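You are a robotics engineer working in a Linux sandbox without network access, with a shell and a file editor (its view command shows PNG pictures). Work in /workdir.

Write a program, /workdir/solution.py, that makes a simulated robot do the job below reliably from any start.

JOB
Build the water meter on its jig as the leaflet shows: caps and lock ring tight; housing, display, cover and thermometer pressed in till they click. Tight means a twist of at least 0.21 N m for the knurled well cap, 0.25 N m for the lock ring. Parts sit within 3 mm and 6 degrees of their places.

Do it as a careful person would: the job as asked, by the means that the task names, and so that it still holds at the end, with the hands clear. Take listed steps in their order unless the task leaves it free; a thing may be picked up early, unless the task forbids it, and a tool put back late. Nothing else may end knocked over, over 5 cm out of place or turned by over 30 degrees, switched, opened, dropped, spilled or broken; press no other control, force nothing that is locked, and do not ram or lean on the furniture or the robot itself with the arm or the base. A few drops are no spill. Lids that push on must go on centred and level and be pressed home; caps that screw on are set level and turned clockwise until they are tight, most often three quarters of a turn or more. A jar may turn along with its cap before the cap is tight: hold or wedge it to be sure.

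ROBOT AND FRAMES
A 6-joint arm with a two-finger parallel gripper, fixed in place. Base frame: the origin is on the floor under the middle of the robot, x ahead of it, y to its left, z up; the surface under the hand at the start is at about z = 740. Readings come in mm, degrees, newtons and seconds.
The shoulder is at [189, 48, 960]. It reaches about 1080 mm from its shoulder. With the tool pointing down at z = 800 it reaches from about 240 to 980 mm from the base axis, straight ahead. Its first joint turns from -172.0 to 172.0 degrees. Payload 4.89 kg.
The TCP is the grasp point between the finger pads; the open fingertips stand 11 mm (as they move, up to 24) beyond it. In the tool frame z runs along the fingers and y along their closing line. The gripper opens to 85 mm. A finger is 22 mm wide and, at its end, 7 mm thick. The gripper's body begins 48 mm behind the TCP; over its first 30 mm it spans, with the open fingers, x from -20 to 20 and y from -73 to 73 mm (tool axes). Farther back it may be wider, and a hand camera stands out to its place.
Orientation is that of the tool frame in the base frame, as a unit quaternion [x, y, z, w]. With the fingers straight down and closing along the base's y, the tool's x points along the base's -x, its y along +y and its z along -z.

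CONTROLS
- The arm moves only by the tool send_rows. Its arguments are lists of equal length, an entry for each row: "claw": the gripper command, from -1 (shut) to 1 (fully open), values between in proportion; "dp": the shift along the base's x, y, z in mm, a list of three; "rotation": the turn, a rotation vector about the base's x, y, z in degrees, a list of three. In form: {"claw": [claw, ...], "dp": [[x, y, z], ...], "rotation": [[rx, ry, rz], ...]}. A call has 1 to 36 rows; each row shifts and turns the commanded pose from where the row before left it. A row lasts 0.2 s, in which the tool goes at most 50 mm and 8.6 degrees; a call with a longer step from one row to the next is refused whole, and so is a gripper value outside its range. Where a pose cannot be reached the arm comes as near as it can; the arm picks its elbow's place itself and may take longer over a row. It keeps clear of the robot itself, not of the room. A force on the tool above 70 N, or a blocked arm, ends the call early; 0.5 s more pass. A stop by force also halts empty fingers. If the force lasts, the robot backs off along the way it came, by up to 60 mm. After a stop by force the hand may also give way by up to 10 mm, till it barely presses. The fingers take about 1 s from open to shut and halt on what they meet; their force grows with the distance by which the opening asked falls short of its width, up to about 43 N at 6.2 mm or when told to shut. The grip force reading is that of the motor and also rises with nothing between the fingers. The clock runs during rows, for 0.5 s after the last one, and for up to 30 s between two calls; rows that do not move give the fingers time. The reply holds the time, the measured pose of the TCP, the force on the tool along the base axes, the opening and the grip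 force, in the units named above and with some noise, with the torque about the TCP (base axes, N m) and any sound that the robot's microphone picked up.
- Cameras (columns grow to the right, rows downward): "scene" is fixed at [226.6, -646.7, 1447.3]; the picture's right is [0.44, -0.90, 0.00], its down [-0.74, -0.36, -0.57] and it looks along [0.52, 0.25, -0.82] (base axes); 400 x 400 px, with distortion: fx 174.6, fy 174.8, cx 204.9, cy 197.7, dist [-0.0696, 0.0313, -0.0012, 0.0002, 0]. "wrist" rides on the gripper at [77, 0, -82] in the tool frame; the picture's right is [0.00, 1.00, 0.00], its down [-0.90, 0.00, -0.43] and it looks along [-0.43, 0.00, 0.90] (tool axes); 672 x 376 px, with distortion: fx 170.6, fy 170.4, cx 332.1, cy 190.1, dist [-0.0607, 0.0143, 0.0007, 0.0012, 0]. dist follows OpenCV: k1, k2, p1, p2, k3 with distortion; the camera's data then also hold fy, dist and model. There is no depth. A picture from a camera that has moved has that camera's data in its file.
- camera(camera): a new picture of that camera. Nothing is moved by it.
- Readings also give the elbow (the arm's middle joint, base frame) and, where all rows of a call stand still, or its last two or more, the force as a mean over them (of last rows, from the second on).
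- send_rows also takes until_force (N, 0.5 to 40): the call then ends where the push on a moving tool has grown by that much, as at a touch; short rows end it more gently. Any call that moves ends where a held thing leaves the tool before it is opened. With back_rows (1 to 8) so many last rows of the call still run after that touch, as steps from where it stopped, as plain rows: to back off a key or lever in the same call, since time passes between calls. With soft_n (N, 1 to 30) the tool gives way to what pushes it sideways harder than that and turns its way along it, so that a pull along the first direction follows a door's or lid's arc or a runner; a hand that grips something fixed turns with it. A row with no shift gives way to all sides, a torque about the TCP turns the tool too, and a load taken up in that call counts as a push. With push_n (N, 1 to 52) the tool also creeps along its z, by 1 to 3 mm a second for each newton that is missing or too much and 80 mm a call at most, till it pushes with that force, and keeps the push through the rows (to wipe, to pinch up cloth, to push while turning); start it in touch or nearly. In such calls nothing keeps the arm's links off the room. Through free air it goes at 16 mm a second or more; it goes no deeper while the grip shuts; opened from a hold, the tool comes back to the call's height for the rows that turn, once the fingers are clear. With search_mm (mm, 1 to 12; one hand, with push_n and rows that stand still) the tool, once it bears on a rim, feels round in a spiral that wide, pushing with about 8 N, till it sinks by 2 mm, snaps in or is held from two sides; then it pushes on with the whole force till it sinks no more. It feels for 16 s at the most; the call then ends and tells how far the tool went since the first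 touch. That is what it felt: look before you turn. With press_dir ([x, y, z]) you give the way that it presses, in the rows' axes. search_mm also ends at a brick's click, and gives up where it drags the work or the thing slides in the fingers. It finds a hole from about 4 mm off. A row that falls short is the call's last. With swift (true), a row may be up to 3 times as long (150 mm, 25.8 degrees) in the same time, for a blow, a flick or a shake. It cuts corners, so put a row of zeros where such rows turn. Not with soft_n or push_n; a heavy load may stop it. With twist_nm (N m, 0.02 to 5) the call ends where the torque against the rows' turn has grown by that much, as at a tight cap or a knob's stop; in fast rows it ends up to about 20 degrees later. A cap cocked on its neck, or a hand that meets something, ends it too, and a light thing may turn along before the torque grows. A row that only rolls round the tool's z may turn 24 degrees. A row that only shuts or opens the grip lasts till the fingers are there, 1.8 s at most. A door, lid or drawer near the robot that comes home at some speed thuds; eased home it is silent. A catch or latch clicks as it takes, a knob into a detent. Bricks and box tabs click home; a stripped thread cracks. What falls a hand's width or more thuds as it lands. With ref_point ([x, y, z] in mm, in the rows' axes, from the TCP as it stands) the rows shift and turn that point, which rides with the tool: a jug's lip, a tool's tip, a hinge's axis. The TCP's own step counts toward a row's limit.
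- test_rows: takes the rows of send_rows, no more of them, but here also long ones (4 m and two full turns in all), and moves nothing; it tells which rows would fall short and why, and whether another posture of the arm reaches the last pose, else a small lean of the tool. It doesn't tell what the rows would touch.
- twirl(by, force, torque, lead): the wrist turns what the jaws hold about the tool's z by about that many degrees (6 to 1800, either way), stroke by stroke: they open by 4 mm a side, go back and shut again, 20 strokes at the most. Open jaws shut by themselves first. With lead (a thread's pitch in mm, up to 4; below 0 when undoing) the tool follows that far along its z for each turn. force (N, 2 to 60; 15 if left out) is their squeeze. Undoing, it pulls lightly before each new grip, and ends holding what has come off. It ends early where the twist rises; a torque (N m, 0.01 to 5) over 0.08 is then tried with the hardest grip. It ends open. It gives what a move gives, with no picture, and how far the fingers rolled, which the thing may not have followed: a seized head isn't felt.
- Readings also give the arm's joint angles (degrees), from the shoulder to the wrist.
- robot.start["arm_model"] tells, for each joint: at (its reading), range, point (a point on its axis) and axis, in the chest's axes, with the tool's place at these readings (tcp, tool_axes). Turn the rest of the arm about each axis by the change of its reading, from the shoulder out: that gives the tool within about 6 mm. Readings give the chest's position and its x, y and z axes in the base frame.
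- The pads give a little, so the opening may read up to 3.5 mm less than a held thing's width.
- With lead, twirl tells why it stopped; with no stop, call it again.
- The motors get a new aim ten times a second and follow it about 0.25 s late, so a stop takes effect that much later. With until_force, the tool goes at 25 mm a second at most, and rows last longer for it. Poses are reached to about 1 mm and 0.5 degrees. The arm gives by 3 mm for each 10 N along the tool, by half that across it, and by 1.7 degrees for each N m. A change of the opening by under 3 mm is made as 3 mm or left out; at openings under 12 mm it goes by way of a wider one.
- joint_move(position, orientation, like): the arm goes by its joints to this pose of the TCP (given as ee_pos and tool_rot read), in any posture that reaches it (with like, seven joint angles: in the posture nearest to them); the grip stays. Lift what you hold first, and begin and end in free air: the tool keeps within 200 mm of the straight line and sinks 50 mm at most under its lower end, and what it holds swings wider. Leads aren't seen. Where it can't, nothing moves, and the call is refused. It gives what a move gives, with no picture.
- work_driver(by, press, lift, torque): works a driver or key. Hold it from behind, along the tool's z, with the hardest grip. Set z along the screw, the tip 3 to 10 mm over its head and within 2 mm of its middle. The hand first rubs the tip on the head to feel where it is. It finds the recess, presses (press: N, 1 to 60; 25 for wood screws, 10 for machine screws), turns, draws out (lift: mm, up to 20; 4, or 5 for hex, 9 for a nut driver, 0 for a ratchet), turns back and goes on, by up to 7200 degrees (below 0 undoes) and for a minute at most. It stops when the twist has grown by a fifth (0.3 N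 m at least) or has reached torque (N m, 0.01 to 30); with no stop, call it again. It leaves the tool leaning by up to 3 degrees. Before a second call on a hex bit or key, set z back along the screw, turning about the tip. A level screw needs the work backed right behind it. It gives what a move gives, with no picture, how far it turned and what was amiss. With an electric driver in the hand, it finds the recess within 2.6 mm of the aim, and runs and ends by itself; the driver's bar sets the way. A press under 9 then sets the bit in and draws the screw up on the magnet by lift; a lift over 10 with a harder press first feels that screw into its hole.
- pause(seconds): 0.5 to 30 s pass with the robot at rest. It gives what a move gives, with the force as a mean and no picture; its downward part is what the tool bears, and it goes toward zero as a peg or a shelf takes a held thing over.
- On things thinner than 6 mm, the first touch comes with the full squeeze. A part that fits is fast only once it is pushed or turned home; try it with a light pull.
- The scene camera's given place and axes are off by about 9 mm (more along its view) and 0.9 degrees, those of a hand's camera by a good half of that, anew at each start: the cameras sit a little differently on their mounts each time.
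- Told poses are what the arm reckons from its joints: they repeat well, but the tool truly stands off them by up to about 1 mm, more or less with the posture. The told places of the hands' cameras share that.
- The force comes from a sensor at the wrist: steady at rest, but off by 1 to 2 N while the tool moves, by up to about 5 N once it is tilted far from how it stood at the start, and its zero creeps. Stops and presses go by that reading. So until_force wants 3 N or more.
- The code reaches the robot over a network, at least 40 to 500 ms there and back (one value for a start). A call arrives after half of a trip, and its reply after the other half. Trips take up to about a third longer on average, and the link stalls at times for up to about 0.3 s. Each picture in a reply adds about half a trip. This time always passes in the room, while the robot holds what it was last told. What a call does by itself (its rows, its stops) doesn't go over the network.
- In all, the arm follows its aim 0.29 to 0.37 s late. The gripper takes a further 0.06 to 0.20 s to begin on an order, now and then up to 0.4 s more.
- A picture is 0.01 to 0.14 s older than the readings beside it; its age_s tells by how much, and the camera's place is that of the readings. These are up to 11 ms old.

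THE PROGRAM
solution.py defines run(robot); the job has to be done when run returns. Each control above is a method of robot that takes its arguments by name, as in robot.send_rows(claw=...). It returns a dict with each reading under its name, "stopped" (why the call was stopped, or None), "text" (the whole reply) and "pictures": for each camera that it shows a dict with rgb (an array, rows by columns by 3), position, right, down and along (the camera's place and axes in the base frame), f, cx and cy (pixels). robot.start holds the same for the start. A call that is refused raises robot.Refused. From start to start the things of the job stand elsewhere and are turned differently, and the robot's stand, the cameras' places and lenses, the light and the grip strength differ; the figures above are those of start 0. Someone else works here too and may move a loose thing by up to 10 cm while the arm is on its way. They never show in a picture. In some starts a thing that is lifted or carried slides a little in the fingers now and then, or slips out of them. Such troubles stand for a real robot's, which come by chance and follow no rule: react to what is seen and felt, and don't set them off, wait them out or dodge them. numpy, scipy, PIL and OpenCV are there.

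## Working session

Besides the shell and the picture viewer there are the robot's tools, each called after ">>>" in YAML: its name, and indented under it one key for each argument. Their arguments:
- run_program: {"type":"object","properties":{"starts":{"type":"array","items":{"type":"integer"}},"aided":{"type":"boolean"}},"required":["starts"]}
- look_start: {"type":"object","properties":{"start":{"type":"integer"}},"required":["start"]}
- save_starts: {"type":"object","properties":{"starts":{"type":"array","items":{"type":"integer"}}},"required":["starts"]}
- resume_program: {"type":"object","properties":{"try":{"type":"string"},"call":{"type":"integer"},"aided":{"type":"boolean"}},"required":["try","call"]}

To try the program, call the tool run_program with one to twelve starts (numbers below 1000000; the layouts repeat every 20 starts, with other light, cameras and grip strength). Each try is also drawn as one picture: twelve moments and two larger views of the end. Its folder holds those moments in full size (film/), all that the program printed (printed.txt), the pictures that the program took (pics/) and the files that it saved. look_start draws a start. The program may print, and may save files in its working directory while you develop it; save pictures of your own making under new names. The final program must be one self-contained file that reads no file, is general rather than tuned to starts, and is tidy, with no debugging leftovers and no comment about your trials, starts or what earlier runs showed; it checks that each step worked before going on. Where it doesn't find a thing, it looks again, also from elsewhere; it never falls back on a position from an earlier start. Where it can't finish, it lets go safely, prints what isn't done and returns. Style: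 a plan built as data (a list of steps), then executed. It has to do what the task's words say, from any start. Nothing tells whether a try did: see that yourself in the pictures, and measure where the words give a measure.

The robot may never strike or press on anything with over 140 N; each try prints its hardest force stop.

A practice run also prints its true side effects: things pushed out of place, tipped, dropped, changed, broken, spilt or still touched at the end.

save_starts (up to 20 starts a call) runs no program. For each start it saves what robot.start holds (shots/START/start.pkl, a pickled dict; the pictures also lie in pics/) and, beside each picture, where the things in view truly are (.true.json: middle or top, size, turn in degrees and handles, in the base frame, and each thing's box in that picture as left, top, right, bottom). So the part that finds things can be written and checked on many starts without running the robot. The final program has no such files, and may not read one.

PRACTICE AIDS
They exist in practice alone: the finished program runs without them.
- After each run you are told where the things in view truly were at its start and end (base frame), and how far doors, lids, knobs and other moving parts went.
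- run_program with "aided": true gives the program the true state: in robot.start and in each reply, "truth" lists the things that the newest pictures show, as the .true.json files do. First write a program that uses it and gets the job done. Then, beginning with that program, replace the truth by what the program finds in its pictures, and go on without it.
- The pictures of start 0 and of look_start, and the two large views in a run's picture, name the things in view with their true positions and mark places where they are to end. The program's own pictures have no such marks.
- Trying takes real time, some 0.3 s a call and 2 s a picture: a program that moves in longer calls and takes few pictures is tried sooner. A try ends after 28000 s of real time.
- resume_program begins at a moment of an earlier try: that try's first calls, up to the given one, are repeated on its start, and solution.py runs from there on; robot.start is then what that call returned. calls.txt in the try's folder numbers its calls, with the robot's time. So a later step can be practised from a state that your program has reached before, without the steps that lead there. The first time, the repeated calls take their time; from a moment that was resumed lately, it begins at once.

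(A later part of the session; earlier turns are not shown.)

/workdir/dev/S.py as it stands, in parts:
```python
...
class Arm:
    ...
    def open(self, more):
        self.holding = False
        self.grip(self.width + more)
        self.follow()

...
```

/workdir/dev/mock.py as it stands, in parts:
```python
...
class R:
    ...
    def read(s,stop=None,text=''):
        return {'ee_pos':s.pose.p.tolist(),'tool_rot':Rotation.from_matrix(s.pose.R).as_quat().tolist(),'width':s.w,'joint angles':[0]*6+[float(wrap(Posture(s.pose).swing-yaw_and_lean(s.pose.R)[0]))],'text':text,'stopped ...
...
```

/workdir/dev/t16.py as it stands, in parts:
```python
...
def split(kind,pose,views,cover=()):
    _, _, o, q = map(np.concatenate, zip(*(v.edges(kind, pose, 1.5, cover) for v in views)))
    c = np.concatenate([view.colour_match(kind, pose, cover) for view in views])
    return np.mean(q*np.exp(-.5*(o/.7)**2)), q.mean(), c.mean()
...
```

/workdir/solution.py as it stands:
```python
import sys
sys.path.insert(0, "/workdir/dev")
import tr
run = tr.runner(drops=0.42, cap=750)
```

```bash
cd /workdir/dev; cat src/g_fitter.py src/h_plan.py
```

```text
# ---------------------------------------------------------------- looking about

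HEADROOM = 14               # kept under the hand and its load on the way

# Places of the camera in the jig's frame, each with the hand's turn and tilt.
OVERVIEWS = ((0, -110, 350), (0, -30, 260), (-150, -150, 350), (150, -150, 350), (0, 60, 400))
JIG_VIEWS = ((50, -50, 185, 60, 0), (60, -90, 140, 40, 30), (0, -10, 180, 0, 0),
             (-60, -90, 140, -40, 30), (-50, -50, 185, -60, 0))
SWEEPS = (
    ((150, -180, 205, 0, 0), (350, -180, 205, 0, 0), (350, -30, 205, 0, 0), (150, -30, 205, 0, 0), *JIG_VIEWS,
     (-150, -30, 205, 0, 0), (-350, -30, 205, 0, 0), (-350, -180, 205, 0, 0), (-150, -180, 205, 0, 0)),
    (*((x, -190, 190, -70, 0) for x in (-450, -270, -90, 90, 270)),
     *((x, -10, 190, 70, 0) for x in (440, 270, 90, -90, -270))))


class Scout:
    """Takes the hand about over the bench, and finds things there."""

    def __init__(self, robot):
        self.arm = Arm(robot)
        self.scene = None
        self.load = self.held = None        # the part in the hand, and its pose in the tool frame
        self.leeway = 0                     # how much the fingers may open where they set it down

    def needed_height(self, hand, relief, opening):
        """How high the hand has to be there to clear everything, also a part that has been moved."""
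        points = [hand_points(round(width)) for width in (self.arm.width, opening)]
        if self.load:
            points.append(self.held(self.load.kind.points(3)))
        points = hand(np.vstack(points))
        return hand.p[2] - min(relief.gap(points, 20) - HEADROOM, points[:, 2].min() - BENCH_Z - TALLEST)

    def travel(self, goal, opening=None):
        """Goes straight up, over whatever is in the way, and straight down to the goal."""
        arm, relief = self.arm, self.scene.relief()
        route = [arm.aim, *arm.path(arm.aim, goal, 30)]
        heights = maximum_filter([max(pose.p[2], self.needed_height(pose, relief, opening or arm.width))
                                  for pose in route], 3, mode="nearest")
        heights = np.minimum(np.maximum.accumulate(heights), np.maximum.accumulate(heights[::-1])[::-1])
        route = [Pose((*pose.p[:2], height), pose.R) for pose, height in zip(route, heights)]
        if heights[0] > arm.aim.p[2] + 3:
            arm.move(route[0])
        arm.opening = opening or arm.opening
        arm.move(*route[1:])
        if heights[-1] > goal.p[2] + 3:
            arm.move(goal)

    def look_from(self, x, y, z, yaw=0, tilt=0):
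        """A picture from that place in the jig's frame, or from as near as the hand can get."""
        R = self.scene.frame.R @ pointing(90 + yaw, tilt)
        hand = Pose(self.scene.frame((x, y, z)) - R @ TOLD_MOUNT.p, R)
        relief = self.scene.relief()
        for _ in range(40):
            hand += Z * max(0, self.needed_height(hand, relief, 85) - hand.p[2])
            excess = Posture(hand).stretch - np.clip(Posture(hand).stretch, REACH[0] + 50, REACH[1] - 15)
            if excess:
                hand -= (excess + np.sign(excess)) * unit((hand.p - SHOULDER) * (1, 1, 0))
            elif relief.by_wall(hand.p, *Posture(hand).joints):
                hand -= 15 * relief.frame.R[:, 1]
            else:
                break
        with suppress(OutOfReach):
            self.travel(hand, 85)
        return self.arm.look()

    def look_round(self, point):
        """Close pictures of a point from three sides."""
        spot = self.scene.frame.inverse(point)
        return [self.look_from(*(spot + turn(Z * yaw) @ (0, -65, 90)), yaw, 30) for yaw in (-70, 0, 70)]

    def take_bearings(self, kinds):
        """Finds the jig, the camera's true mount, the trays and the parts."""
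        arm = self.arm
        pictures = arm.reading["pictures"]
        bench = find_bench([View(pictures["scene"], Camera()), View(pictures["wrist"], arm.wrist_camera)])
        self.scene = scene = Scene(bench)
        for place in OVERVIEWS:
            jig = find_jig([self.look_from(*place)], bench)
            if jig.score > GOOD:
                break
        else:
            raise Trouble("the jig is not in sight")
        scene.jig.pose, views = jig.pose, []
        for sweep in SWEEPS:
            views += [self.look_from(*place) for place in sweep]
            calibrate(arm.wrist_camera, [scene.jig], views, (8, 6, 5, 4, 4, 3, 3, 2, 2, 1.5, 1))
            if scene.find_furniture(views):
                break
        else:
            raise Trouble("the trays and the leaflet are not all in sight")
        calibrate(arm.wrist_camera, [scene.jig, *scene.trays], views, (2, 1.5, 1, 1))
        scene.parts = [Thing(kind) for kind in (*kinds, HOLDER)]
        scene.assign([find for kind in scene.lost_kinds() if kind.stands
                      for find in scene.upright_finds(kind, views, scene.bench, BENCH_HALF)], SURE)
        hunches = self.search(scene.lost_kinds(), views, scene.bench, BENCH_HALF)
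        self.search_bench([kind for kind in scene.lost_kinds() if kind.holds], SWEEPS[1:], hunches)

    def search(self, kinds, views, frame, half):
        """Takes a close look where the pictures hint at lost parts. Gives all that it made out there."""
        scene, close = self.scene, []
        for kind in filter(scene.lost, kinds):
            hints = [*(scene.upright_finds(kind, views, frame, half) if kind.stands else ()),
                     *scene.toppled_finds(kind, views, frame, half)]
            if any(part.lost_at for part in scene.lost(kind)):
                hints += scene.perched_finds(kind, views, scene.frame, (90, 40))
            for place in scene.leads(hints, 2 + len(scene.lost(kind))):
                if scene.lost(kind):
                    close += scene.inspect(kind, place, self.look_round(place))
                    scene.assign([find for find in close if find.pose.tilt < 45], SURE)
            scene.assign(close, GOOD)
        return close

    def search_bench(self, kinds, sweeps, hunches):
        """Searches the whole bench; for what stays lost, the best of the weak finds has to do."""
        for sweep in sweeps:
            if any(map(self.scene.lost, kinds)):
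                views = [self.look_from(*place) for place in sweep]
                hunches = hunches + self.search(kinds, views, self.scene.bench, BENCH_HALF)
        self.scene.assign(hunches, FAIR)


# ---------------------------------------------------------------- fitting parts

ATTEMPTS = 10
GENTLE = 4.5                # the jaws are asked for this much less than the part's width
STROKE = 135                # the last joint turns this far to either side when screwing
LEAD = 2 / 360              # the threads' advance per degree
SEATED = Slack((0.7, 0.7, 3), (2, 2, 2))
IN_HAND = Slack((0.5, 0.5, 0.3), (0, 0, 0))


class Step(NamedTuple):
    kind: Kind
    seat: tuple                 # where the part's foot ends, in the jig's frame
    fastening: str = ""         # "screw", "click", or nothing for a part that is just set in
    travel: float = 0           # how far the fastening takes it down from where it first rests
    twist: float = 0            # N m at which it counts as tight
    any_grasp: bool = True      # whether a leaning hand may fit it


class Fitter(Scout):
    """Fetches parts and fits them."""

    def seat(self, step):
        return self.scene.frame @ Pose(step.seat)

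    def install(self, step):
        loose = [part for part in self.scene.parts if part.kind is step.kind and not part.seated]
        part, shunned, searches = max(loose, key=lambda part: bool(part.pose)), [], 0
        for _ in range(ATTEMPTS):
            try:
                self.free_hand()
                self.locate(part, step)
                self.arm.clicked = False
                if not self.is_in_seat(part.pose, step, step.travel):
                    self.insert(step, self.fetch(part, step, shunned))
                {"screw": self.screw, "click": self.click, "": self.let_go}[step.fastening](step)
                self.check(part, step)
                return
            except Trouble as trouble:
                print(f"{step.kind.name}: {trouble}")
                searches += isinstance(trouble, Lost)
                if searches == 2:
                    break
                if part.pose and self.is_in_seat(part.pose, step, step.travel):
                    part.lose()
        raise Trouble(f"the {step.kind.name} could not be fitted")

    def is_in_seat(self, pose, step, above=0):
        kind, seat = step.kind, self.seat(step)
        offset = pose(Z * kind.height / 2) - seat(Z * kind.height / 2)
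        askew = max(pose.tilt, abs(wrap(pose.yaw - seat.yaw, kind.period or 1)))
        return np.hypot(*offset[:2]) < 2.5 and -2.5 < offset[2] < above + 2.2 and askew < 6

    def sight_in_seat(self, part, step, views):
        """How the part sits in or on its seat."""
        find = best_of(self.scene.judged(step.kind, self.seat(step) + Z * above, views, SEATED, part)
                       for above in {0, step.travel})
        for pose in () if step.fastening else step.kind.reversals(self.seat(step)):
            find = best_of([find, self.scene.judged(step.kind, pose, views, SEATED, part).doubted(0.8)])
        plain = len(views) == 1 or self.is_in_seat(find.pose, step)
        return find if plain else self.scene.or_leaning(find, views, part)

    def locate(self, part, step):
        """Looks for a lost part: in its seat, round its last place, then all over the bench."""
        scene, kind, hunches = self.scene, part.kind, []
        if not part.pose and part.lost_at:
            place = np.r_[part.lost_at[-1][:2], scene.relief().at(part.lost_at[-1], 10) + 10]
            views = self.look_round(place)
            find = self.sight_in_seat(part, step, views)
            hunches = scene.inspect(kind, place, views)
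            if find.score > max([GOOD] + [hunch.score for hunch in hunches]):
                part.pose = find.pose
            scene.assign(hunches, GOOD)
            hunches += self.search([kind], views, Pose((*place[:2], BENCH_Z), scene.frame.R), (130, 130))
        if not part.pose:
            self.search_bench([kind], SWEEPS, hunches)
        if not part.pose:
            raise Lost(f"the {kind.name} is nowhere in sight")

    def plan(self, part, step, shunned, done):
        """The next move and its sort: to the seat, or to a free spot from which to take it anew.

        No sort of move that is in `done` is made twice.
        """
        kind, relief = part.kind, self.scene.relief(part)
        goals = {"seat": twins(kind, self.seat(step)), **parking_poses(kind, part.pose, self.scene.frame, relief)}
        best, least = (None, None, None), np.inf
        for shallow, way in product((False, True), goals):
            extra = DETOURS[way] + SHALLOW_COST * shallow
            if (shallow, way) not in done:
                options = grasps(kind, shallow, way == "seat" and not step.any_grasp)
                move = best_move(options, twins(kind, part.pose), goals[way], relief, least - extra, shunned)
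                if move.grasp:
                    best, least = (move, shallow, way), move.cost + extra
        return best

    def fetch(self, part, step, shunned):
        """Takes the part in a grasp that suits its seat. Gives the move that is planned for it."""
        done = []
        for _ in range(8):
            move, shallow, way = self.plan(part, step, shunned, done)
            if not move:
                self.shove(part)
            elif self.pick(part, move, shunned):
                if way == "seat":
                    return move
                self.park(move.place)
                done += [(False, way), (shallow, way)]
        raise Trouble("no grasp suits its seat")

    def shove(self, part):
        """Pushes a part that there is no room to take gently toward the open."""
        arm = self.arm
        hand, shift = best_shove(part.kind, part.pose, self.scene.relief(), self.scene.relief(part))
        if not hand:
            part.lose()
            raise Trouble("there is no room to take it")
        self.travel(hand + Z * 30, 0)
        arm.grip(0)
        if not arm.feel(-Z * 30, 5, 4):
            arm.feel(shift, 8, 4)
            part.pose += 0.8 * (arm.pose.p - hand.p)
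            arm.move(arm.aim - 3 * unit(shift))
        self.look_again(part)

    def look_again(self, part):
        """Looks how a part that was just moved has come to lie."""
        place, views = part.middle, self.look_round(part.middle)
        part.pose = None
        self.scene.assign(self.scene.inspect(part.kind, place, views), FAIR)
        if not part.pose:
            part.lost_at.append(place)
            raise Trouble("it did not stay where it was put")

    def pick(self, part, move, shunned):
        """Takes a last look at the part and grips it. Tells if it did, or the plan needs renewing.

        If it fails, this turn of the hand stays among the `shunned` ones.
        """
        arm, kind, hand, expected = self.arm, part.kind, move.pick.hand, part.pose
        shunned.append(hand.R)
        up = unit(Z - hand.R[2, 1] * hand.R[:, 1])
        depth = expected(kind.points())[:, 2].max() - hand(hand_points(move.pick.opening))[:, 2].min()
        self.travel(hand + up * (depth + 18), move.pick.opening)
        slack = STANDING if expected.tilt < 1 else Slack((2, 2, 0.5), (1, 1, 4))
        find = self.scene.judged(kind, expected, [arm.look()], slack, part)
        if find.score < FAIR / min(2, 1 + part.losses_near(find.middle)):
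            part.lose()
            raise Trouble("it is not where it was")
        part.pose, change = find.pose, find.pose @ expected.inverse
        if np.linalg.norm(change(hand.p) - hand.p) > 3 or np.linalg.norm(turn_of(change.R)) > 8:
            shunned.pop()
            return False
        hand = change @ hand
        arm.move(hand + up * (depth + 3))
        arm.feel(hand.p - arm.aim.p - Z * (1.5 if expected.tilt > 45 else 0), 5, 4)
        reached = arm.pose.p[2] - hand.p[2] < 1.8
        if reached:
            arm.grip(max(0, move.grasp.width - GENTLE))
        if not reached or abs(arm.width - move.grasp.width) > 2.5:
            arm.grip(move.pick.opening)
            arm.move(hand + up * (depth + 18))
            part.lose()
            raise Trouble("the fingers did not close on it" if reached else "something is in the fingers' way")
        shunned.pop()
        self.load, part.pose, arm.holding = part, None, True
        self.held = move.grasp.held + (hand.p - arm.pose.p) @ hand.R * (1, 0, 1)
        return True

    def lower(self, goal):
        """Brings the load over its goal and feels it down. Tells whether it came to rest."""
        kind = self.load.kind
        below = self.scene.relief().at(level_grid(Pose(goal.p), (kind.radius + 3,) * 2, 2), 1).max()
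        lift = max(0, below - goal(kind.points())[:, 2].min()) + 10
        self.travel(goal @ self.held.inverse + Z * lift)
        return self.arm.feel(-Z * (lift + 5), step=3)

    def allow_for_slide(self, slide):
        """Looks whether the load has slid that far down in the fingers, and notes it if so."""
        view, kind = self.arm.look(), self.load.kind
        cover = [(hand_solids(view.width)[:-2], view.hand), *self.scene.cover(view.hand(self.held.p))]
        poses = [view.hand @ self.held - Z * down for down in (0, slide)]
        firm, slid = (match(kind, fit(kind, pose, [view], IN_HAND, (1.5, 1), cover), [view], cover) for pose in poses)
        if slid > max(firm + 0.05, FAIR):
            self.held = view.hand.inverse @ poses[1]

    def load_height(self, goal):
        return (self.arm.pose @ self.held).p[2] - goal.p[2]

    def insert(self, step, move):
        """Sets the load into its seat, feeling for the way in if it catches on a rim."""
        arm, goal = self.arm, move.place.hand @ move.grasp.held
        self.leeway, arm.clicked = move.place.opening - move.grasp.width, False
        if not self.lower(goal):
            raise Trouble("nothing was felt where it should rest")
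        for force, options in ((6, {"soft_n": 1}), (8, {"search_mm": 4}), (6, {"soft_n": 1}), (0, None)):
            if 1.5 < self.load_height(goal) - step.travel < 15:
                self.allow_for_slide(self.load_height(goal) - step.travel)
            if force and self.load_height(goal) > step.travel + 1.5:
                arm.push(force, 12, **options)
        if self.load_height(goal) > step.travel + 2.2:
            raise Trouble("it does not go in")

    def park(self, stance):
        """Sets the load down on the bench and looks how it has come to lie."""
        part, self.leeway = self.load, 14
        self.lower(stance.hand @ self.held)
        self.let_go()
        self.look_again(part)

    def let_go(self, step=None):
        arm = self.arm
        if self.load:
            if arm.reading["ft_force"][2] - arm.idle_force > 4:
                arm.push(2)
            self.load.pose, self.load = arm.pose @ self.held, None
            arm.open(self.leeway)

    def free_hand(self):
        """After a failure: parks a part that is still held, or notes where it was lost."""
        part, arm = self.load, self.arm
        if part and arm.holding and arm.width > arm.opening + 2.5:
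            relief = self.scene.relief()
            for goals in parking_poses(part.kind, arm.pose @ self.held, self.scene.frame, relief).values():
                stance = best_stance(Grasp(0, self.held, round(arm.width)), goals, relief)
                if stance.hand:
                    return self.park(stance)
            raise Trouble("there is no room to set it down")
        if part:
            part.pose, self.load = arm.pose @ self.held, None
            part.lose()

    def screw(self, step):
        """Turns a cap or ring clockwise, stroke by stroke, until it is tight."""
        arm, seat, hold = self.arm, self.seat(step), step.kind.holds[0]
        hand = seat + Z * (step.travel + hold.level + 1 - BITE + tip_depth(hold.width))
        hand.R = pointing(Posture(Pose(hand.p, FINGERS_DOWN)).swing + STROKE)
        holding, free = bool(self.load), step.travel / LEAD - 70
        if holding:
            arm.grip(0)
            arm.push(5, soft_n=1)
            self.load.pose, self.load = seat + Z * step.travel, None
        else:
            free = 0
            self.travel(hand, hold.width + 9)
        for stroke in range(8):
            if stroke or not holding:
                arm.move(hand)
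                arm.grip(0)
            try:
                start, roll, room = arm.aim, arm.roll, STROKE + 5 - arm.roll
                fast = np.arange(0, max(1, min(free, room)), 15)
                angles = np.r_[fast[1:], np.arange(fast[-1] + 2, room, 2) if free < room else []]
                stopped = arm.send([start.turned(-Z * angle, seat.p) - Z * angle * LEAD for angle in angles],
                                   twist_nm=1.3 * step.twist)
                free -= arm.roll - roll
                if stopped and self.tighten(step, seat):
                    return
            finally:
                arm.open(9)
        raise Trouble("it does not get tight")

    def tighten(self, step, seat):
        """Turns on in small steps. Tells whether it bore well over the twist that is asked for."""
        arm, twists = self.arm, [0]
        while len(twists) < 16 and np.mean(twists[-2:]) < 2 * step.twist and arm.roll < 170:
            arm.send([arm.aim.turned(-Z * 40 / step.kind.radius, seat.p)] * 3)
            twists.append(arm.reading["ft_torque"][2])
        return np.convolve(twists, (0.5, 0.5)).max() > 1.5 * step.twist

    def click(self, step):
        """Presses a part home: while holding it, and if that is not enough, from above."""
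        arm, top = self.arm, step.kind.solids[0]
        if self.load:
            arm.grip(0)
            if step.travel > 3 and not arm.clicked:
                self.enter_socket()
            self.press((14, 22, 28, 34))
            self.let_go()
        if not arm.clicked:
            opening = 2 * top.half[-1] - 8
            hand = Pose(self.seat(step)(Z * (top.z[1] + tip_depth(opening))), self.scene.frame.R @ pointing(180))
            self.travel(hand + Z * (step.travel + 10), opening)
            arm.feel(-Z * (step.travel + 14))
            self.press((25, 35, 45, 52))
            arm.push(2)
        if not arm.clicked:
            print(f"{step.kind.name}: no click was heard")

    def enter_socket(self):
        """A long plug yields to a light push unless it stands on the socket's rim: then it feels for the way in."""
        arm, rim = self.arm, self.arm.pose.p[2]
        for options in ({}, {"search_mm": 3}, {"search_mm": 5}):
            arm.push(19, **options)
            if arm.pose.p[2] < rim - 1:
                return
        raise Trouble("it does not enter its socket")

    def press(self, forces):
        for force in forces:
            if not self.arm.clicked:
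                self.arm.push(force)

    def check(self, part, step):
        """Looks whether the part sits in its place; if it doesn't seem to, again from three sides."""
        self.arm.move(self.arm.aim + Z * 45)
        find = self.sight_in_seat(part, step, [self.arm.look()])
        if find.score < (GOOD + FAIR) / 2 or not self.is_in_seat(find.pose, step):
            find = self.sight_in_seat(part, step, self.look_round(part.middle))
        if find.score < FAIR:
            part.lose()
            raise Trouble("it is not in its seat")
        part.pose = find.pose
        if not self.is_in_seat(find.pose, step):
            raise Trouble("it does not sit right")
        part.pose, part.seated = self.seat(step), True

    def stand_clear(self):
        self.free_hand()
        R = self.scene.frame.R @ pointing(90)
        self.travel(Pose(self.scene.frame((0, -200, 260)), R), 85)


# ---------------------------------------------------------------- the job

PLAN = [
    Step(STRAINER, (-56, 0, 26.3)),
    Step(CARTRIDGE, (56, 0, 26.3)),
    Step(CAP, (-56, 0, 45), "screw", 6, twist=0.21, any_grasp=False),
    Step(CAP, (56, 0, 45), "screw", 6, twist=0.21, any_grasp=False),
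    Step(CHAMBER, (0, 0, 34)),
    Step(IMPELLER, (0, 0, 39.1)),
    Step(SEAL, (0, 0, 62.4), any_grasp=False),
    Step(MAGNET, (0, 0, 84.4)),
    Step(BELL, (0, 0, 67.3)),
    Step(LOCK_RING, (0, 0, 54), "screw", 6, twist=0.25, any_grasp=False),
    Step(SHIELD, (0, 0, 80.2)),
    Step(HOUSING, (0, 0, 80.2), "click", 1.2, any_grasp=False),
    Step(CELL, (0, 27.2, 84.2)),
    Step(CELL, (0, -27.2, 84.2)),
    Step(BOARD, (0, 0, 111.4), any_grasp=False),
    Step(DISPLAY, (0, 0, 113.6), "click", 7.5, any_grasp=False),
    Step(THERMOMETER, (81.2, 0, 44.5), "click", 1.3),
    Step(COVER, (0, 0, 96.3), "click", 1.4, any_grasp=False),
]


def run(robot):
    fitter, to_do = Fitter(robot), list(PLAN)
    try:
        fitter.take_bearings([step.kind for step in PLAN])
        while to_do:
            fitter.install(to_do[0])
            to_do.pop(0)
    except Trouble as trouble:
        print(f"Stopped: {trouble}.")
    try:
        if fitter.scene:
            fitter.stand_clear()
    except Trouble as trouble:
        print(f"While standing clear: {trouble}.")
    print("Not done: " + ", ".join(step.kind.name for step in to_do) if to_do else "The water meter is built.")
```

```bash
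cd /workdir/dev; cat src/d_scene.py
```

```text
# ---------------------------------------------------------------- the scene

# Matches that settle where a thing is from afar and from near, and that do if nothing is better.
SURE, GOOD, FAIR = 0.5, 0.38, 0.22


@dataclass(eq=False)
class Thing:
    kind: Kind
    pose: Pose = None           # None while it is lost or in the hand
    seated: bool = False
    lost_at: list = field(default_factory=list)     # where it was each time that it had to be looked for anew

    @property
    def middle(self):
        return self.pose(Z * self.kind.height / 2)

    def lose(self):
        self.lost_at.append(self.middle)
        self.pose = None

    def losses_near(self, place):
        return sum(np.linalg.norm(place - other) < 15 for other in self.lost_at)


class Find(NamedTuple):
    score: float
    kind: Kind
    pose: Pose
    extent: int = 1             # how many edge points the score rests on

    @property
    def middle(self):
        return self.pose(Z * self.kind.height / 2)

    @property
    def weight(self):
        """Between rival poses, the one that explains more edges has the advantage."""
        return self.score * self.extent ** (1 / 3)

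    def doubted(self, share):
        return self._replace(score=self.score * share)


def best_of(finds):
    return max(finds, key=lambda find: find.score)


def weightiest(finds):
    return max(finds, key=lambda find: find.weight)


class Relief:
    """The heights of things over the bench, on a millimetre grid."""
    HALF = np.array([700, 560])
    BESIDE = 220                # furniture beyond the bench's ends may be that high

    def __init__(self, bench, things):
        self.frame, self.widened = bench, {}
        self.heights = np.full(2 * self.HALF + 1, BENCH_Z + self.BESIDE, np.float32)
        self.heights[self.HALF[0] - BENCH_HALF[0]:self.HALF[0] + BENCH_HALF[0]] = BENCH_Z
        for kind, pose in things:
            points = pose(kind.points())
            np.maximum.at(self.heights, self.cells(points), points[:, 2].astype(np.float32))

    def by_wall(self, *points):
        """Whether a hand or wrist at one of the points could touch the wall behind the bench."""
        return self.frame.inverse(points)[:, 1].max() > WORKING_DEPTH

    def cells(self, points):
        xy = np.clip(self.frame.inverse(points)[..., :2], -self.HALF, self.HALF) + self.HALF
        return tuple(np.moveaxis(np.round(xy).astype(int), -1, 0))

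    def at(self, points, margin):
        """The greatest height within `margin` of each point."""
        if margin not in self.widened:
            shape = cv2.MORPH_ELLIPSE if margin < 10 else cv2.MORPH_RECT
            self.widened[margin] = cv2.dilate(self.heights, cv2.getStructuringElement(shape, (2 * margin + 1,) * 2))
        return self.widened[margin][self.cells(points)]

    def gap(self, points, margin):
        """How far the points could sink before one came within `margin` of a thing's side."""
        return np.min(points[:, 2] - self.at(points, margin))

    def is_ledge(self, points):
        """Whether something stands up under a lesser share of the points."""
        heights = self.at(points, 1)
        return 0.02 < np.mean(heights > heights.min() + 4.5) < 0.6

    def settled(self, kind, pose):
        """The pose tipped and lifted so that the part rests as low as it can."""
        points, middle = kind.points(3), pose(Z * kind.height / 2)
        poses = [pose.turned(angle * way, middle) for angle, way in product(range(0, 43, 6), COMPASS)]
        pose = max(poses, key=lambda pose: self.gap(pose(points), 1))
        return pose - Z * self.gap(pose(points), 1)


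relief_of = lru_cache(maxsize=2)(Relief)


def nearest_views(views, point, count=4):
    showing = [view for view in views if view.shows(point[None])[0]]
    return sorted(showing, key=lambda view: np.linalg.norm(view.pose.p - point))[:count]


def best_fit(kind, seeds, views, slack=STANDING):
    poses = [fit(kind, seed, views, slack) for seed in seeds]
    return best_of([Find(0, kind, None)] + [Find(match(kind, pose, views), kind, pose) for pose in poses])


def print_contrast(kind, pose, views):
    """Positive where the print on a part's top lies as this pose has it, negative where reversed."""
    spots = np.c_[kind.marks, np.full(len(kind.marks), kind.height)]
    return np.mean([sign * weight * view.sample(view.rgb, view.project(pose(spots * (sign, sign, 1) + Y * aside)))
                    for view, sign, (aside, weight) in product(views, (1, -1), ((0, 6), (5, -3), (-5, -3)))])


def slot_contrast(kind, pose, views):
    """Positive where the slots in a part's wall lie as this pose has them, negative where reversed."""
    rim, normals = loop(kind.solids[0].half, 1)
    total = 0
    for view, (sign, z) in product(views, ((1, kind.slots), (-1, kind.height - kind.slots))):
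        facing = normals @ unit(pose.inverse(view.pose.p) - Z * kind.height / 2) > 0.3
        brightness = view.sample(view.rgb, view.project(pose(rim + Z * z))).mean(1)
        total += sign * np.abs(brightness - np.roll(brightness, 1))[facing].sum()
    return total


def right_end_up(find, views):
    turned = find.kind.slots and slot_contrast(find.kind, find.pose, views) < 0
    return find._replace(pose=find.pose @ find.kind.end_for_end) if turned else find


def slid(find):
    """Poses next to that of a lying part: shifted along and across it, and turned on the ground."""
    kind, pose = find.kind, find.pose
    along, side = (turn(Z * heading(pose.R[:, 2])) @ way for way in (X, Y))
    shifts = (3 * along, max(6, kind.radius / 4) * along, max(5, kind.radius / 4) * side)
    return [*(pose + sign * shift for shift, sign in product(shifts, (1, -1))),
            *(pose.turned(Z * angle, find.middle) for angle in (-15, 15, 180)),
            pose.turned(Z * 180, pose(Z * np.mean(kind.bulk[0].z)))]


def tipped(find):
    """Poses next to that of a part: tipped to each side, higher or lower, and end for end."""
    return [*(find.pose.turned(12 * way, find.middle) for way in (X, -X, Y, -Y)),
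            *(find.pose + Z * rise for rise in (-4, 4)), *find.kind.reversals(find.pose)]


def find_bench(views):
    """A level frame in the middle of the blue mat, with y pointing away from the robot."""
    grid = level_grid(Pose((600, -200, BENCH_Z)), (1000, 1100), 10)
    mat = np.max([view.sample(view.paint("mat") & view.clear, view.project(grid)) for view in views], 0)
    finds = []
    for yaw in range(0, 180, 3):
        xy = level_grid(Pose(yaw=-yaw), (700, 700), 10)[..., :2]
        border = sum(weight * inside(np.add(BENCH_HALF, more), xy)
                     for more, weight in ((0, 1), (-120, -0.6), (60, -0.3)))
        scores = cv2.filter2D(mat, -1, np.float32(border), borderType=cv2.BORDER_CONSTANT)
        finds.append(Find(scores.max(), None, Pose(grid.reshape(-1, 3)[scores.argmax()], yaw=yaw)))
    bench = best_of(finds).pose
    return bench if bench.R[:, 1] @ bench.p > 0 else bench @ Pose(yaw=180)


def centred(leaflet, views):
    """The leaflet's pose, shifted along its foot to where the mat shows beside both its sides."""
    grid = level_grid(leaflet @ Pose(Y * 30), (500, 26), 1)
    mat = np.mean([view.sample(view.paint("mat") & view.clear, view.project(grid)) for view in views], (0, 1))
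    beside = np.abs(np.arange(-250, 251)) - LEAFLET.solids[0].half[0]
    scores = np.correlate(mat, np.sign(beside) * (np.abs(beside) < 12), "same")
    return leaflet @ Pose(X * (scores.argmax() - 500))


def find_jig(views, bench):
    seeds = propose(JIG.solids[0], views, bench, (260, 260), np.arange(-24, 25, 4), 5, 3)
    return best_fit(JIG, seeds, views, Slack((9, 9, 0), (0, 0, 5)))


class Scene:
    """What is known to be on the bench."""

    def __init__(self, bench):
        self.bench = bench
        self.jig = Thing(JIG, bench @ Pose((0, -60, 0)), seated=True)
        self.leaflet = Thing(LEAFLET)
        self.trays, self.stands, self.parts = [], [], []

    @property
    def frame(self):
        return Pose((*self.jig.pose.p[:2], BENCH_Z), self.jig.pose.R)

    def relief(self, without=None):
        things = (self.jig, self.leaflet, *self.trays, *self.stands, *self.parts)
        return relief_of(self.bench, tuple((thing.kind, thing.pose) for thing in things
                                           if thing.pose and thing is not without))

    def ground(self, points):
        """The height of the tray, the jig's plate or the bench under points."""
        floors = [(tray.kind.solids[1], tray.pose) for tray in self.trays] + [(JIG.solids[0], self.jig.pose)]
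        return BENCH_Z + sum(floor.z[1] * inside(floor.half, pose.inverse(points)[..., :2]) for floor, pose in floors)

    def neighbours(self, point, without=None):
        return [thing for thing in (self.jig, *self.stands, *self.parts) if thing.pose
                and thing is not without and np.linalg.norm(thing.middle - point) < thing.kind.radius + 70]

    def cover(self, point, without=None):
        """The things that may hide something at a point."""
        return [(thing.kind.solids, thing.pose) for thing in self.neighbours(point, without)]

    def find_furniture(self, views):
        """Looks for the trays and the leaflet. Tells whether it found them."""
        finds = []
        for kind, side in ((WHITE_TRAY, 1), (DARK_TRAY, -1)):
            top = kind.solids[0]._replace(top=kind.solids[1].top, hole=())
            seeds = propose(top, views, self.frame @ Pose((300 * side, -60, 0)), (270, 230),
                            np.arange(-30, 31, 2), 3, 3)
            finds.append(best_fit(kind, seeds, views))
        seeds = propose(Solid((LEAFLET.solids[0].half[0], 20), (0, 0), "light"), views,
                        self.frame @ Pose((0, 130, 0)), (450, 80), np.arange(-10, 11, 1), 3, 3)
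        seeds = [seed @ Pose((0, -20, 0), turn(X * LEAFLET_LEAN)) for seed in seeds]
        leaflet = best_fit(LEAFLET, seeds, views, Slack((20, 9, 0), (0, 0, 3))).pose
        if not leaflet or min(find.score for find in finds) < FAIR / 2:
            return False
        self.trays, self.leaflet.pose = [Thing(find.kind, find.pose) for find in finds], centred(leaflet, views)
        return True

    def is_free(self, kind, pose):
        """Whether a thing could be there: on the bench, not behind the leaflet and not cutting into another."""
        x, y, _ = self.bench.inverse(pose.p)
        if not inside(np.subtract(BENCH_HALF, 12), (x, y)) or y > WORKING_DEPTH:
            return False
        along, _, before = self.leaflet.pose.inverse(pose.p)
        if abs(along) < LEAFLET.solids[0].half[0] - 20 and before < 3:
            return False
        core = pose(kind.core)
        gaps = [distance(other.kind.solids if other.seated else other.kind.filled, other.pose.inverse(core))
                for other in self.neighbours(pose.p)]
        return all(np.mean(gap < -0.5) < 0.03 for gap in (core[:, 2] - self.ground(core), *gaps))

    def judged(self, kind, pose, views, slack, without=None):
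        """A pose fitted to the pictures nearest to it, with its match.

        Unless it is that of a known part (`without`), it is doubted where little of it shows.
        """
        views = nearest_views(views, pose(Z * kind.height / 2))
        if not views:
            return Find(0, kind, pose)
        cover = self.cover(pose.p, without)
        pose = fit(kind, pose, views, slack, cover=cover)
        if kind.marks and pose.tilt < 60 and print_contrast(kind, pose, views) < -0.015:
            pose = pose @ Pose(yaw=180)
        marks = agreement(kind, pose, views, cover)
        sightings = len(marks) / kind.extent if without is None else len(views) + 1 / 3
        return Find(marks.mean() * min(1, 0.4 + 0.3 * sightings), kind, pose, len(marks))

    def free_poses(self, kind, poses, count):
        return islice((pose for pose in poses if self.is_free(kind, pose)), count)

    def trials(self, kind, poses, views, count):
        """Finds from the first few poses that are free, and from the first that would lean on something."""
        for pose in self.free_poses(kind, poses, count):
            yield self.judged(kind, pose, views, STANDING)
        relief = self.relief()
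        rests = (relief.settled(kind, pose) for pose in poses[:12] if relief.is_ledge(pose(kind.points(3))))
        for pose in self.free_poses(kind, rests, count // 2):
            if pose.p[2] < BENCH_Z + TALLEST:
                yield self.judged(kind, pose, views, LOOSE).doubted(0.85)

    def grounded(self, pose):
        return pose + Z * (self.ground(pose.p) - pose.p[2])

    def upright_finds(self, kind, views, frame, half):
        for stand in {0, -kind.stand.z[0] if kind.stand else 0}:
            seeds = propose(kind.solids[0], views, frame + Z * (stand or 3), half, kind.yaws, 40)
            for find in self.trials(kind, seeds if stand else list(map(self.grounded, seeds)), views, 6):
                yield find
                if FAIR / 2 < find.score < (1 if kind.period else SURE):
                    leaning = self.judged(kind, find.pose, views, LOOSE)
                    if leaning.pose.tilt > 3:
                        yield leaning.doubted(0.92 if kind.period and find.pose.tilt < 1 else 0.75)

    def toppled_finds(self, kind, views, frame, half):
        for topple, solid in product(kind.topples, kind.bulk):
            resting = kind.resting(topple)
            points = resting(skin((solid,), 1.2)[0])
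            low, high = points.min(0), points.max(0)
            middle, is_round = (low + high) / 2, topple == UPSIDE_DOWN and not kind.period
            widest = high[2] if is_round or kind.period and topple[0] % 90 == 0 else middle[2]
            shadow = Solid(tuple((high - low)[:2 - is_round] / 2), (0, widest), solid.side)
            seeds = propose(shadow, views, frame + 3 * Z, half, np.arange(0, 1 if is_round else 180, 10), 30)
            poses = [self.grounded(seed) @ Pose(yaw=yaw) @ (resting - middle * (1, 1, 0))
                     for seed, yaw in product(seeds, (0, 180)[:2 - is_round])]
            yield from (find.doubted(0.9) for find in self.trials(kind, poses, views, 4 if is_round else 10))

    def perched_finds(self, kind, views, frame, half):
        """Upright or askew on top of the jig and what is built on it."""
        top = max(thing.pose.p[2] + thing.kind.height for thing in (self.jig, *self.parts) if thing.pose)
        for rise in np.arange(20, top - BENCH_Z + 6, 7):
            for seed in propose(kind.solids[0], views, frame + Z * rise, half, kind.yaws, 2):
                find = self.judged(kind, seed, views, LOOSE)
                if find.score > FAIR / 2:
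                    yield self.judged(kind, find.pose, views, LOOSE).doubted(0.85)

    def improved(self, find, views, neighbours, slack, without=None):
        """Fits a part anew from neighbouring poses, for as long as that helps."""
        find = self.judged(find.kind, find.pose, views, slack, without)
        for _ in range(4):
            better = weightiest(self.judged(find.kind, pose, views, slack, without) for pose in neighbours(find))
            if better.weight < 1.02 * find.weight:
                break
            find = better
        return find

    def or_leaning(self, find, views, without=None):
        """The find, or the same part leaning on something if the pictures clearly prefer that."""
        if find.score < FAIR / 3:
            return find
        leaning = self.improved(find, views, tipped, LOOSE, without)
        angle = angle_between(leaning.pose.R[:, 2], find.pose.R[:, 2])
        return weightiest([find, leaning.doubted(0.85)]) if angle > 3 or leaning.score > 1.5 * find.score else find

    def best_apart(self, finds):
        """Of the finds that are possible, the weightiest at each spot; the best of these first."""
        finds = [find for find in finds if self.is_free(find.kind, find.pose)]
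        return sorted((find for find in finds if find is weightiest(
            rival for rival in finds if np.linalg.norm(rival.middle - find.middle) < 13)), key=lambda f: -f.score)

    def inspect(self, kind, place, views):
        """How the part lies at each spot near that place where close pictures may show one."""
        frame, half = Pose((*place[:2], BENCH_Z), self.frame.R), (36 + kind.radius,) * 2
        finds = list(self.upright_finds(kind, views, frame, half)) if kind.stands else []
        if distance(JIG.solids[1:], self.jig.pose.inverse(np.r_[place[:2], BENCH_Z + 30])) < 45:
            finds += self.perched_finds(kind, views, frame, half)
        toppled = sorted(self.toppled_finds(kind, views, frame, half), key=lambda find: -find.score)
        finds += [self.improved(find, views, slid, STANDING).doubted(0.9) for find in toppled[:4]]
        for find in finds[:] if UPSIDE_DOWN in kind.topples else ():
            if find.score > FAIR and abs(find.pose.R[2, 2]) > 0.98:
                spot = self.grounded(Pose(find.middle, yaw=find.pose.yaw))
                poses = [spot @ kind.end_for_end] + [spot] * kind.stands
                finds += [self.judged(kind, pose, views, STANDING) for pose in poses]
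        finds += [self.or_leaning(find, views) for find in self.best_apart(finds)[:2]]
        return [right_end_up(find, views) for find in self.best_apart(dict.fromkeys(finds))]

    def lost(self, kind):
        return [thing for thing in self.parts if thing.kind is kind and not thing.pose]

    def lost_kinds(self):
        return list(dict.fromkeys(thing.kind for thing in self.parts if not thing.pose))

    def trust(self, find):
        """A find's score, but less at a place where its kind has been lost again and again."""
        losses = sum(part.losses_near(find.middle) for part in self.lost(find.kind))
        return find.score * 0.8 ** max(0, losses - 1)

    def assign(self, finds, least):
        """Gives the best finds to lost parts of their kinds."""
        for find in sorted(finds, key=self.trust, reverse=True):
            _, kind, pose, _ = find
            if self.trust(find) > least and self.lost(kind) and self.is_free(kind, pose):
                self.lost(kind)[0].pose = pose
                if kind.stand and abs(pose.p[2] + kind.stand.z[0] - BENCH_Z) < 2:
                    self.stands.append(Thing(Kind("stand", (kind.stand,)), pose))

    def leads(self, finds, count):
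        """The places of the best few finds that lie apart and are not taken."""
        leads = []
        for find in sorted(finds, key=self.trust, reverse=True):
            promising = find.score > max([FAIR] + [self.trust(lead) for lead in leads]) / 3
            apart = all(np.linalg.norm(find.middle - lead.middle) > 25 for lead in leads)
            if promising and apart and self.is_free(find.kind, find.pose):
                leads.append(find)
        return [lead.middle for lead in leads[:count]]
```

```bash
cd /workdir/dev; cat build.sh; sh build.sh; awk 'length>120' S.py | wc -l; python3 -m pyflakes S.py 2>&1 | head; python3 - <<'E'
import ast,re,collections
s=open('S.py').read()
t=ast.parse(s)
names=set()
for n in ast.walk(t):
    if isinstance(n,(ast.FunctionDef,ast.ClassDef)): names.add(n.name)
    if isinstance(n,(ast.Import,ast.ImportFrom)):
        for a in n.names: names.add((a.asname or a.name).split('.')[0])
for n in t.body:
    if isinstance(n,ast.Assign):
        for x in ast.walk(n.targets[0]):
            if isinstance(x,ast.Name): names.add(x.id)
c=collections.Counter(re.findall(r'\w+',s))
print([n for n in names if c[n]<2])
E
head -40 S.py; cp S.py ../solution.py; df -h /workdir | tail -1; free -m
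```

```text
cd /workdir/dev; cat src/*.py > S.py
0
python3.13: No module named pyflakes
['run', '__add__', '__sub__', '__call__', '__matmul__']
"""Builds the water meter on its jig, step by step as the leaflet shows.

Every thing is a model of a few cylinders and boxes. The models are fitted to the edges in
the wrist camera's pictures, which gives the camera's true mount, the place of each part, how
it lies in the fingers and whether it sits. Units are mm, degrees and newtons.
"""
from contextlib import suppress
from dataclasses import dataclass, field
from functools import cached_property, lru_cache
from itertools import islice, product
from typing import NamedTuple

import cv2
import numpy as np
from scipy.ndimage import maximum_filter
from scipy.spatial.transform import Rotation

X, Y, Z = np.eye(3)
COMPASS = np.array([(np.cos(a), np.sin(a), 0) for a in np.radians(range(0, 360, 30))])
BENCH_Z = 740.0
BENCH_HALF = (540, 320)
TALLEST = 62                # no loose part is taller
WORKING_DEPTH = 190         # the hand stays this far behind the bench's middle at most, clear of the wall


class Trouble(Exception):
    """A step did not work out."""


class OutOfReach(Trouble):
    """The arm cannot take a pose."""


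class Lost(Trouble):
    """A part is not to be found."""


# ---------------------------------------------------------------- poses and shapes

def unit(v):
/dev/vda        252G  2.8G   79G   4% /
               total        used        free      shared  buff/cache   available
Mem:            3984         370        3530          13         318        3614
Swap:              0           0           0
```

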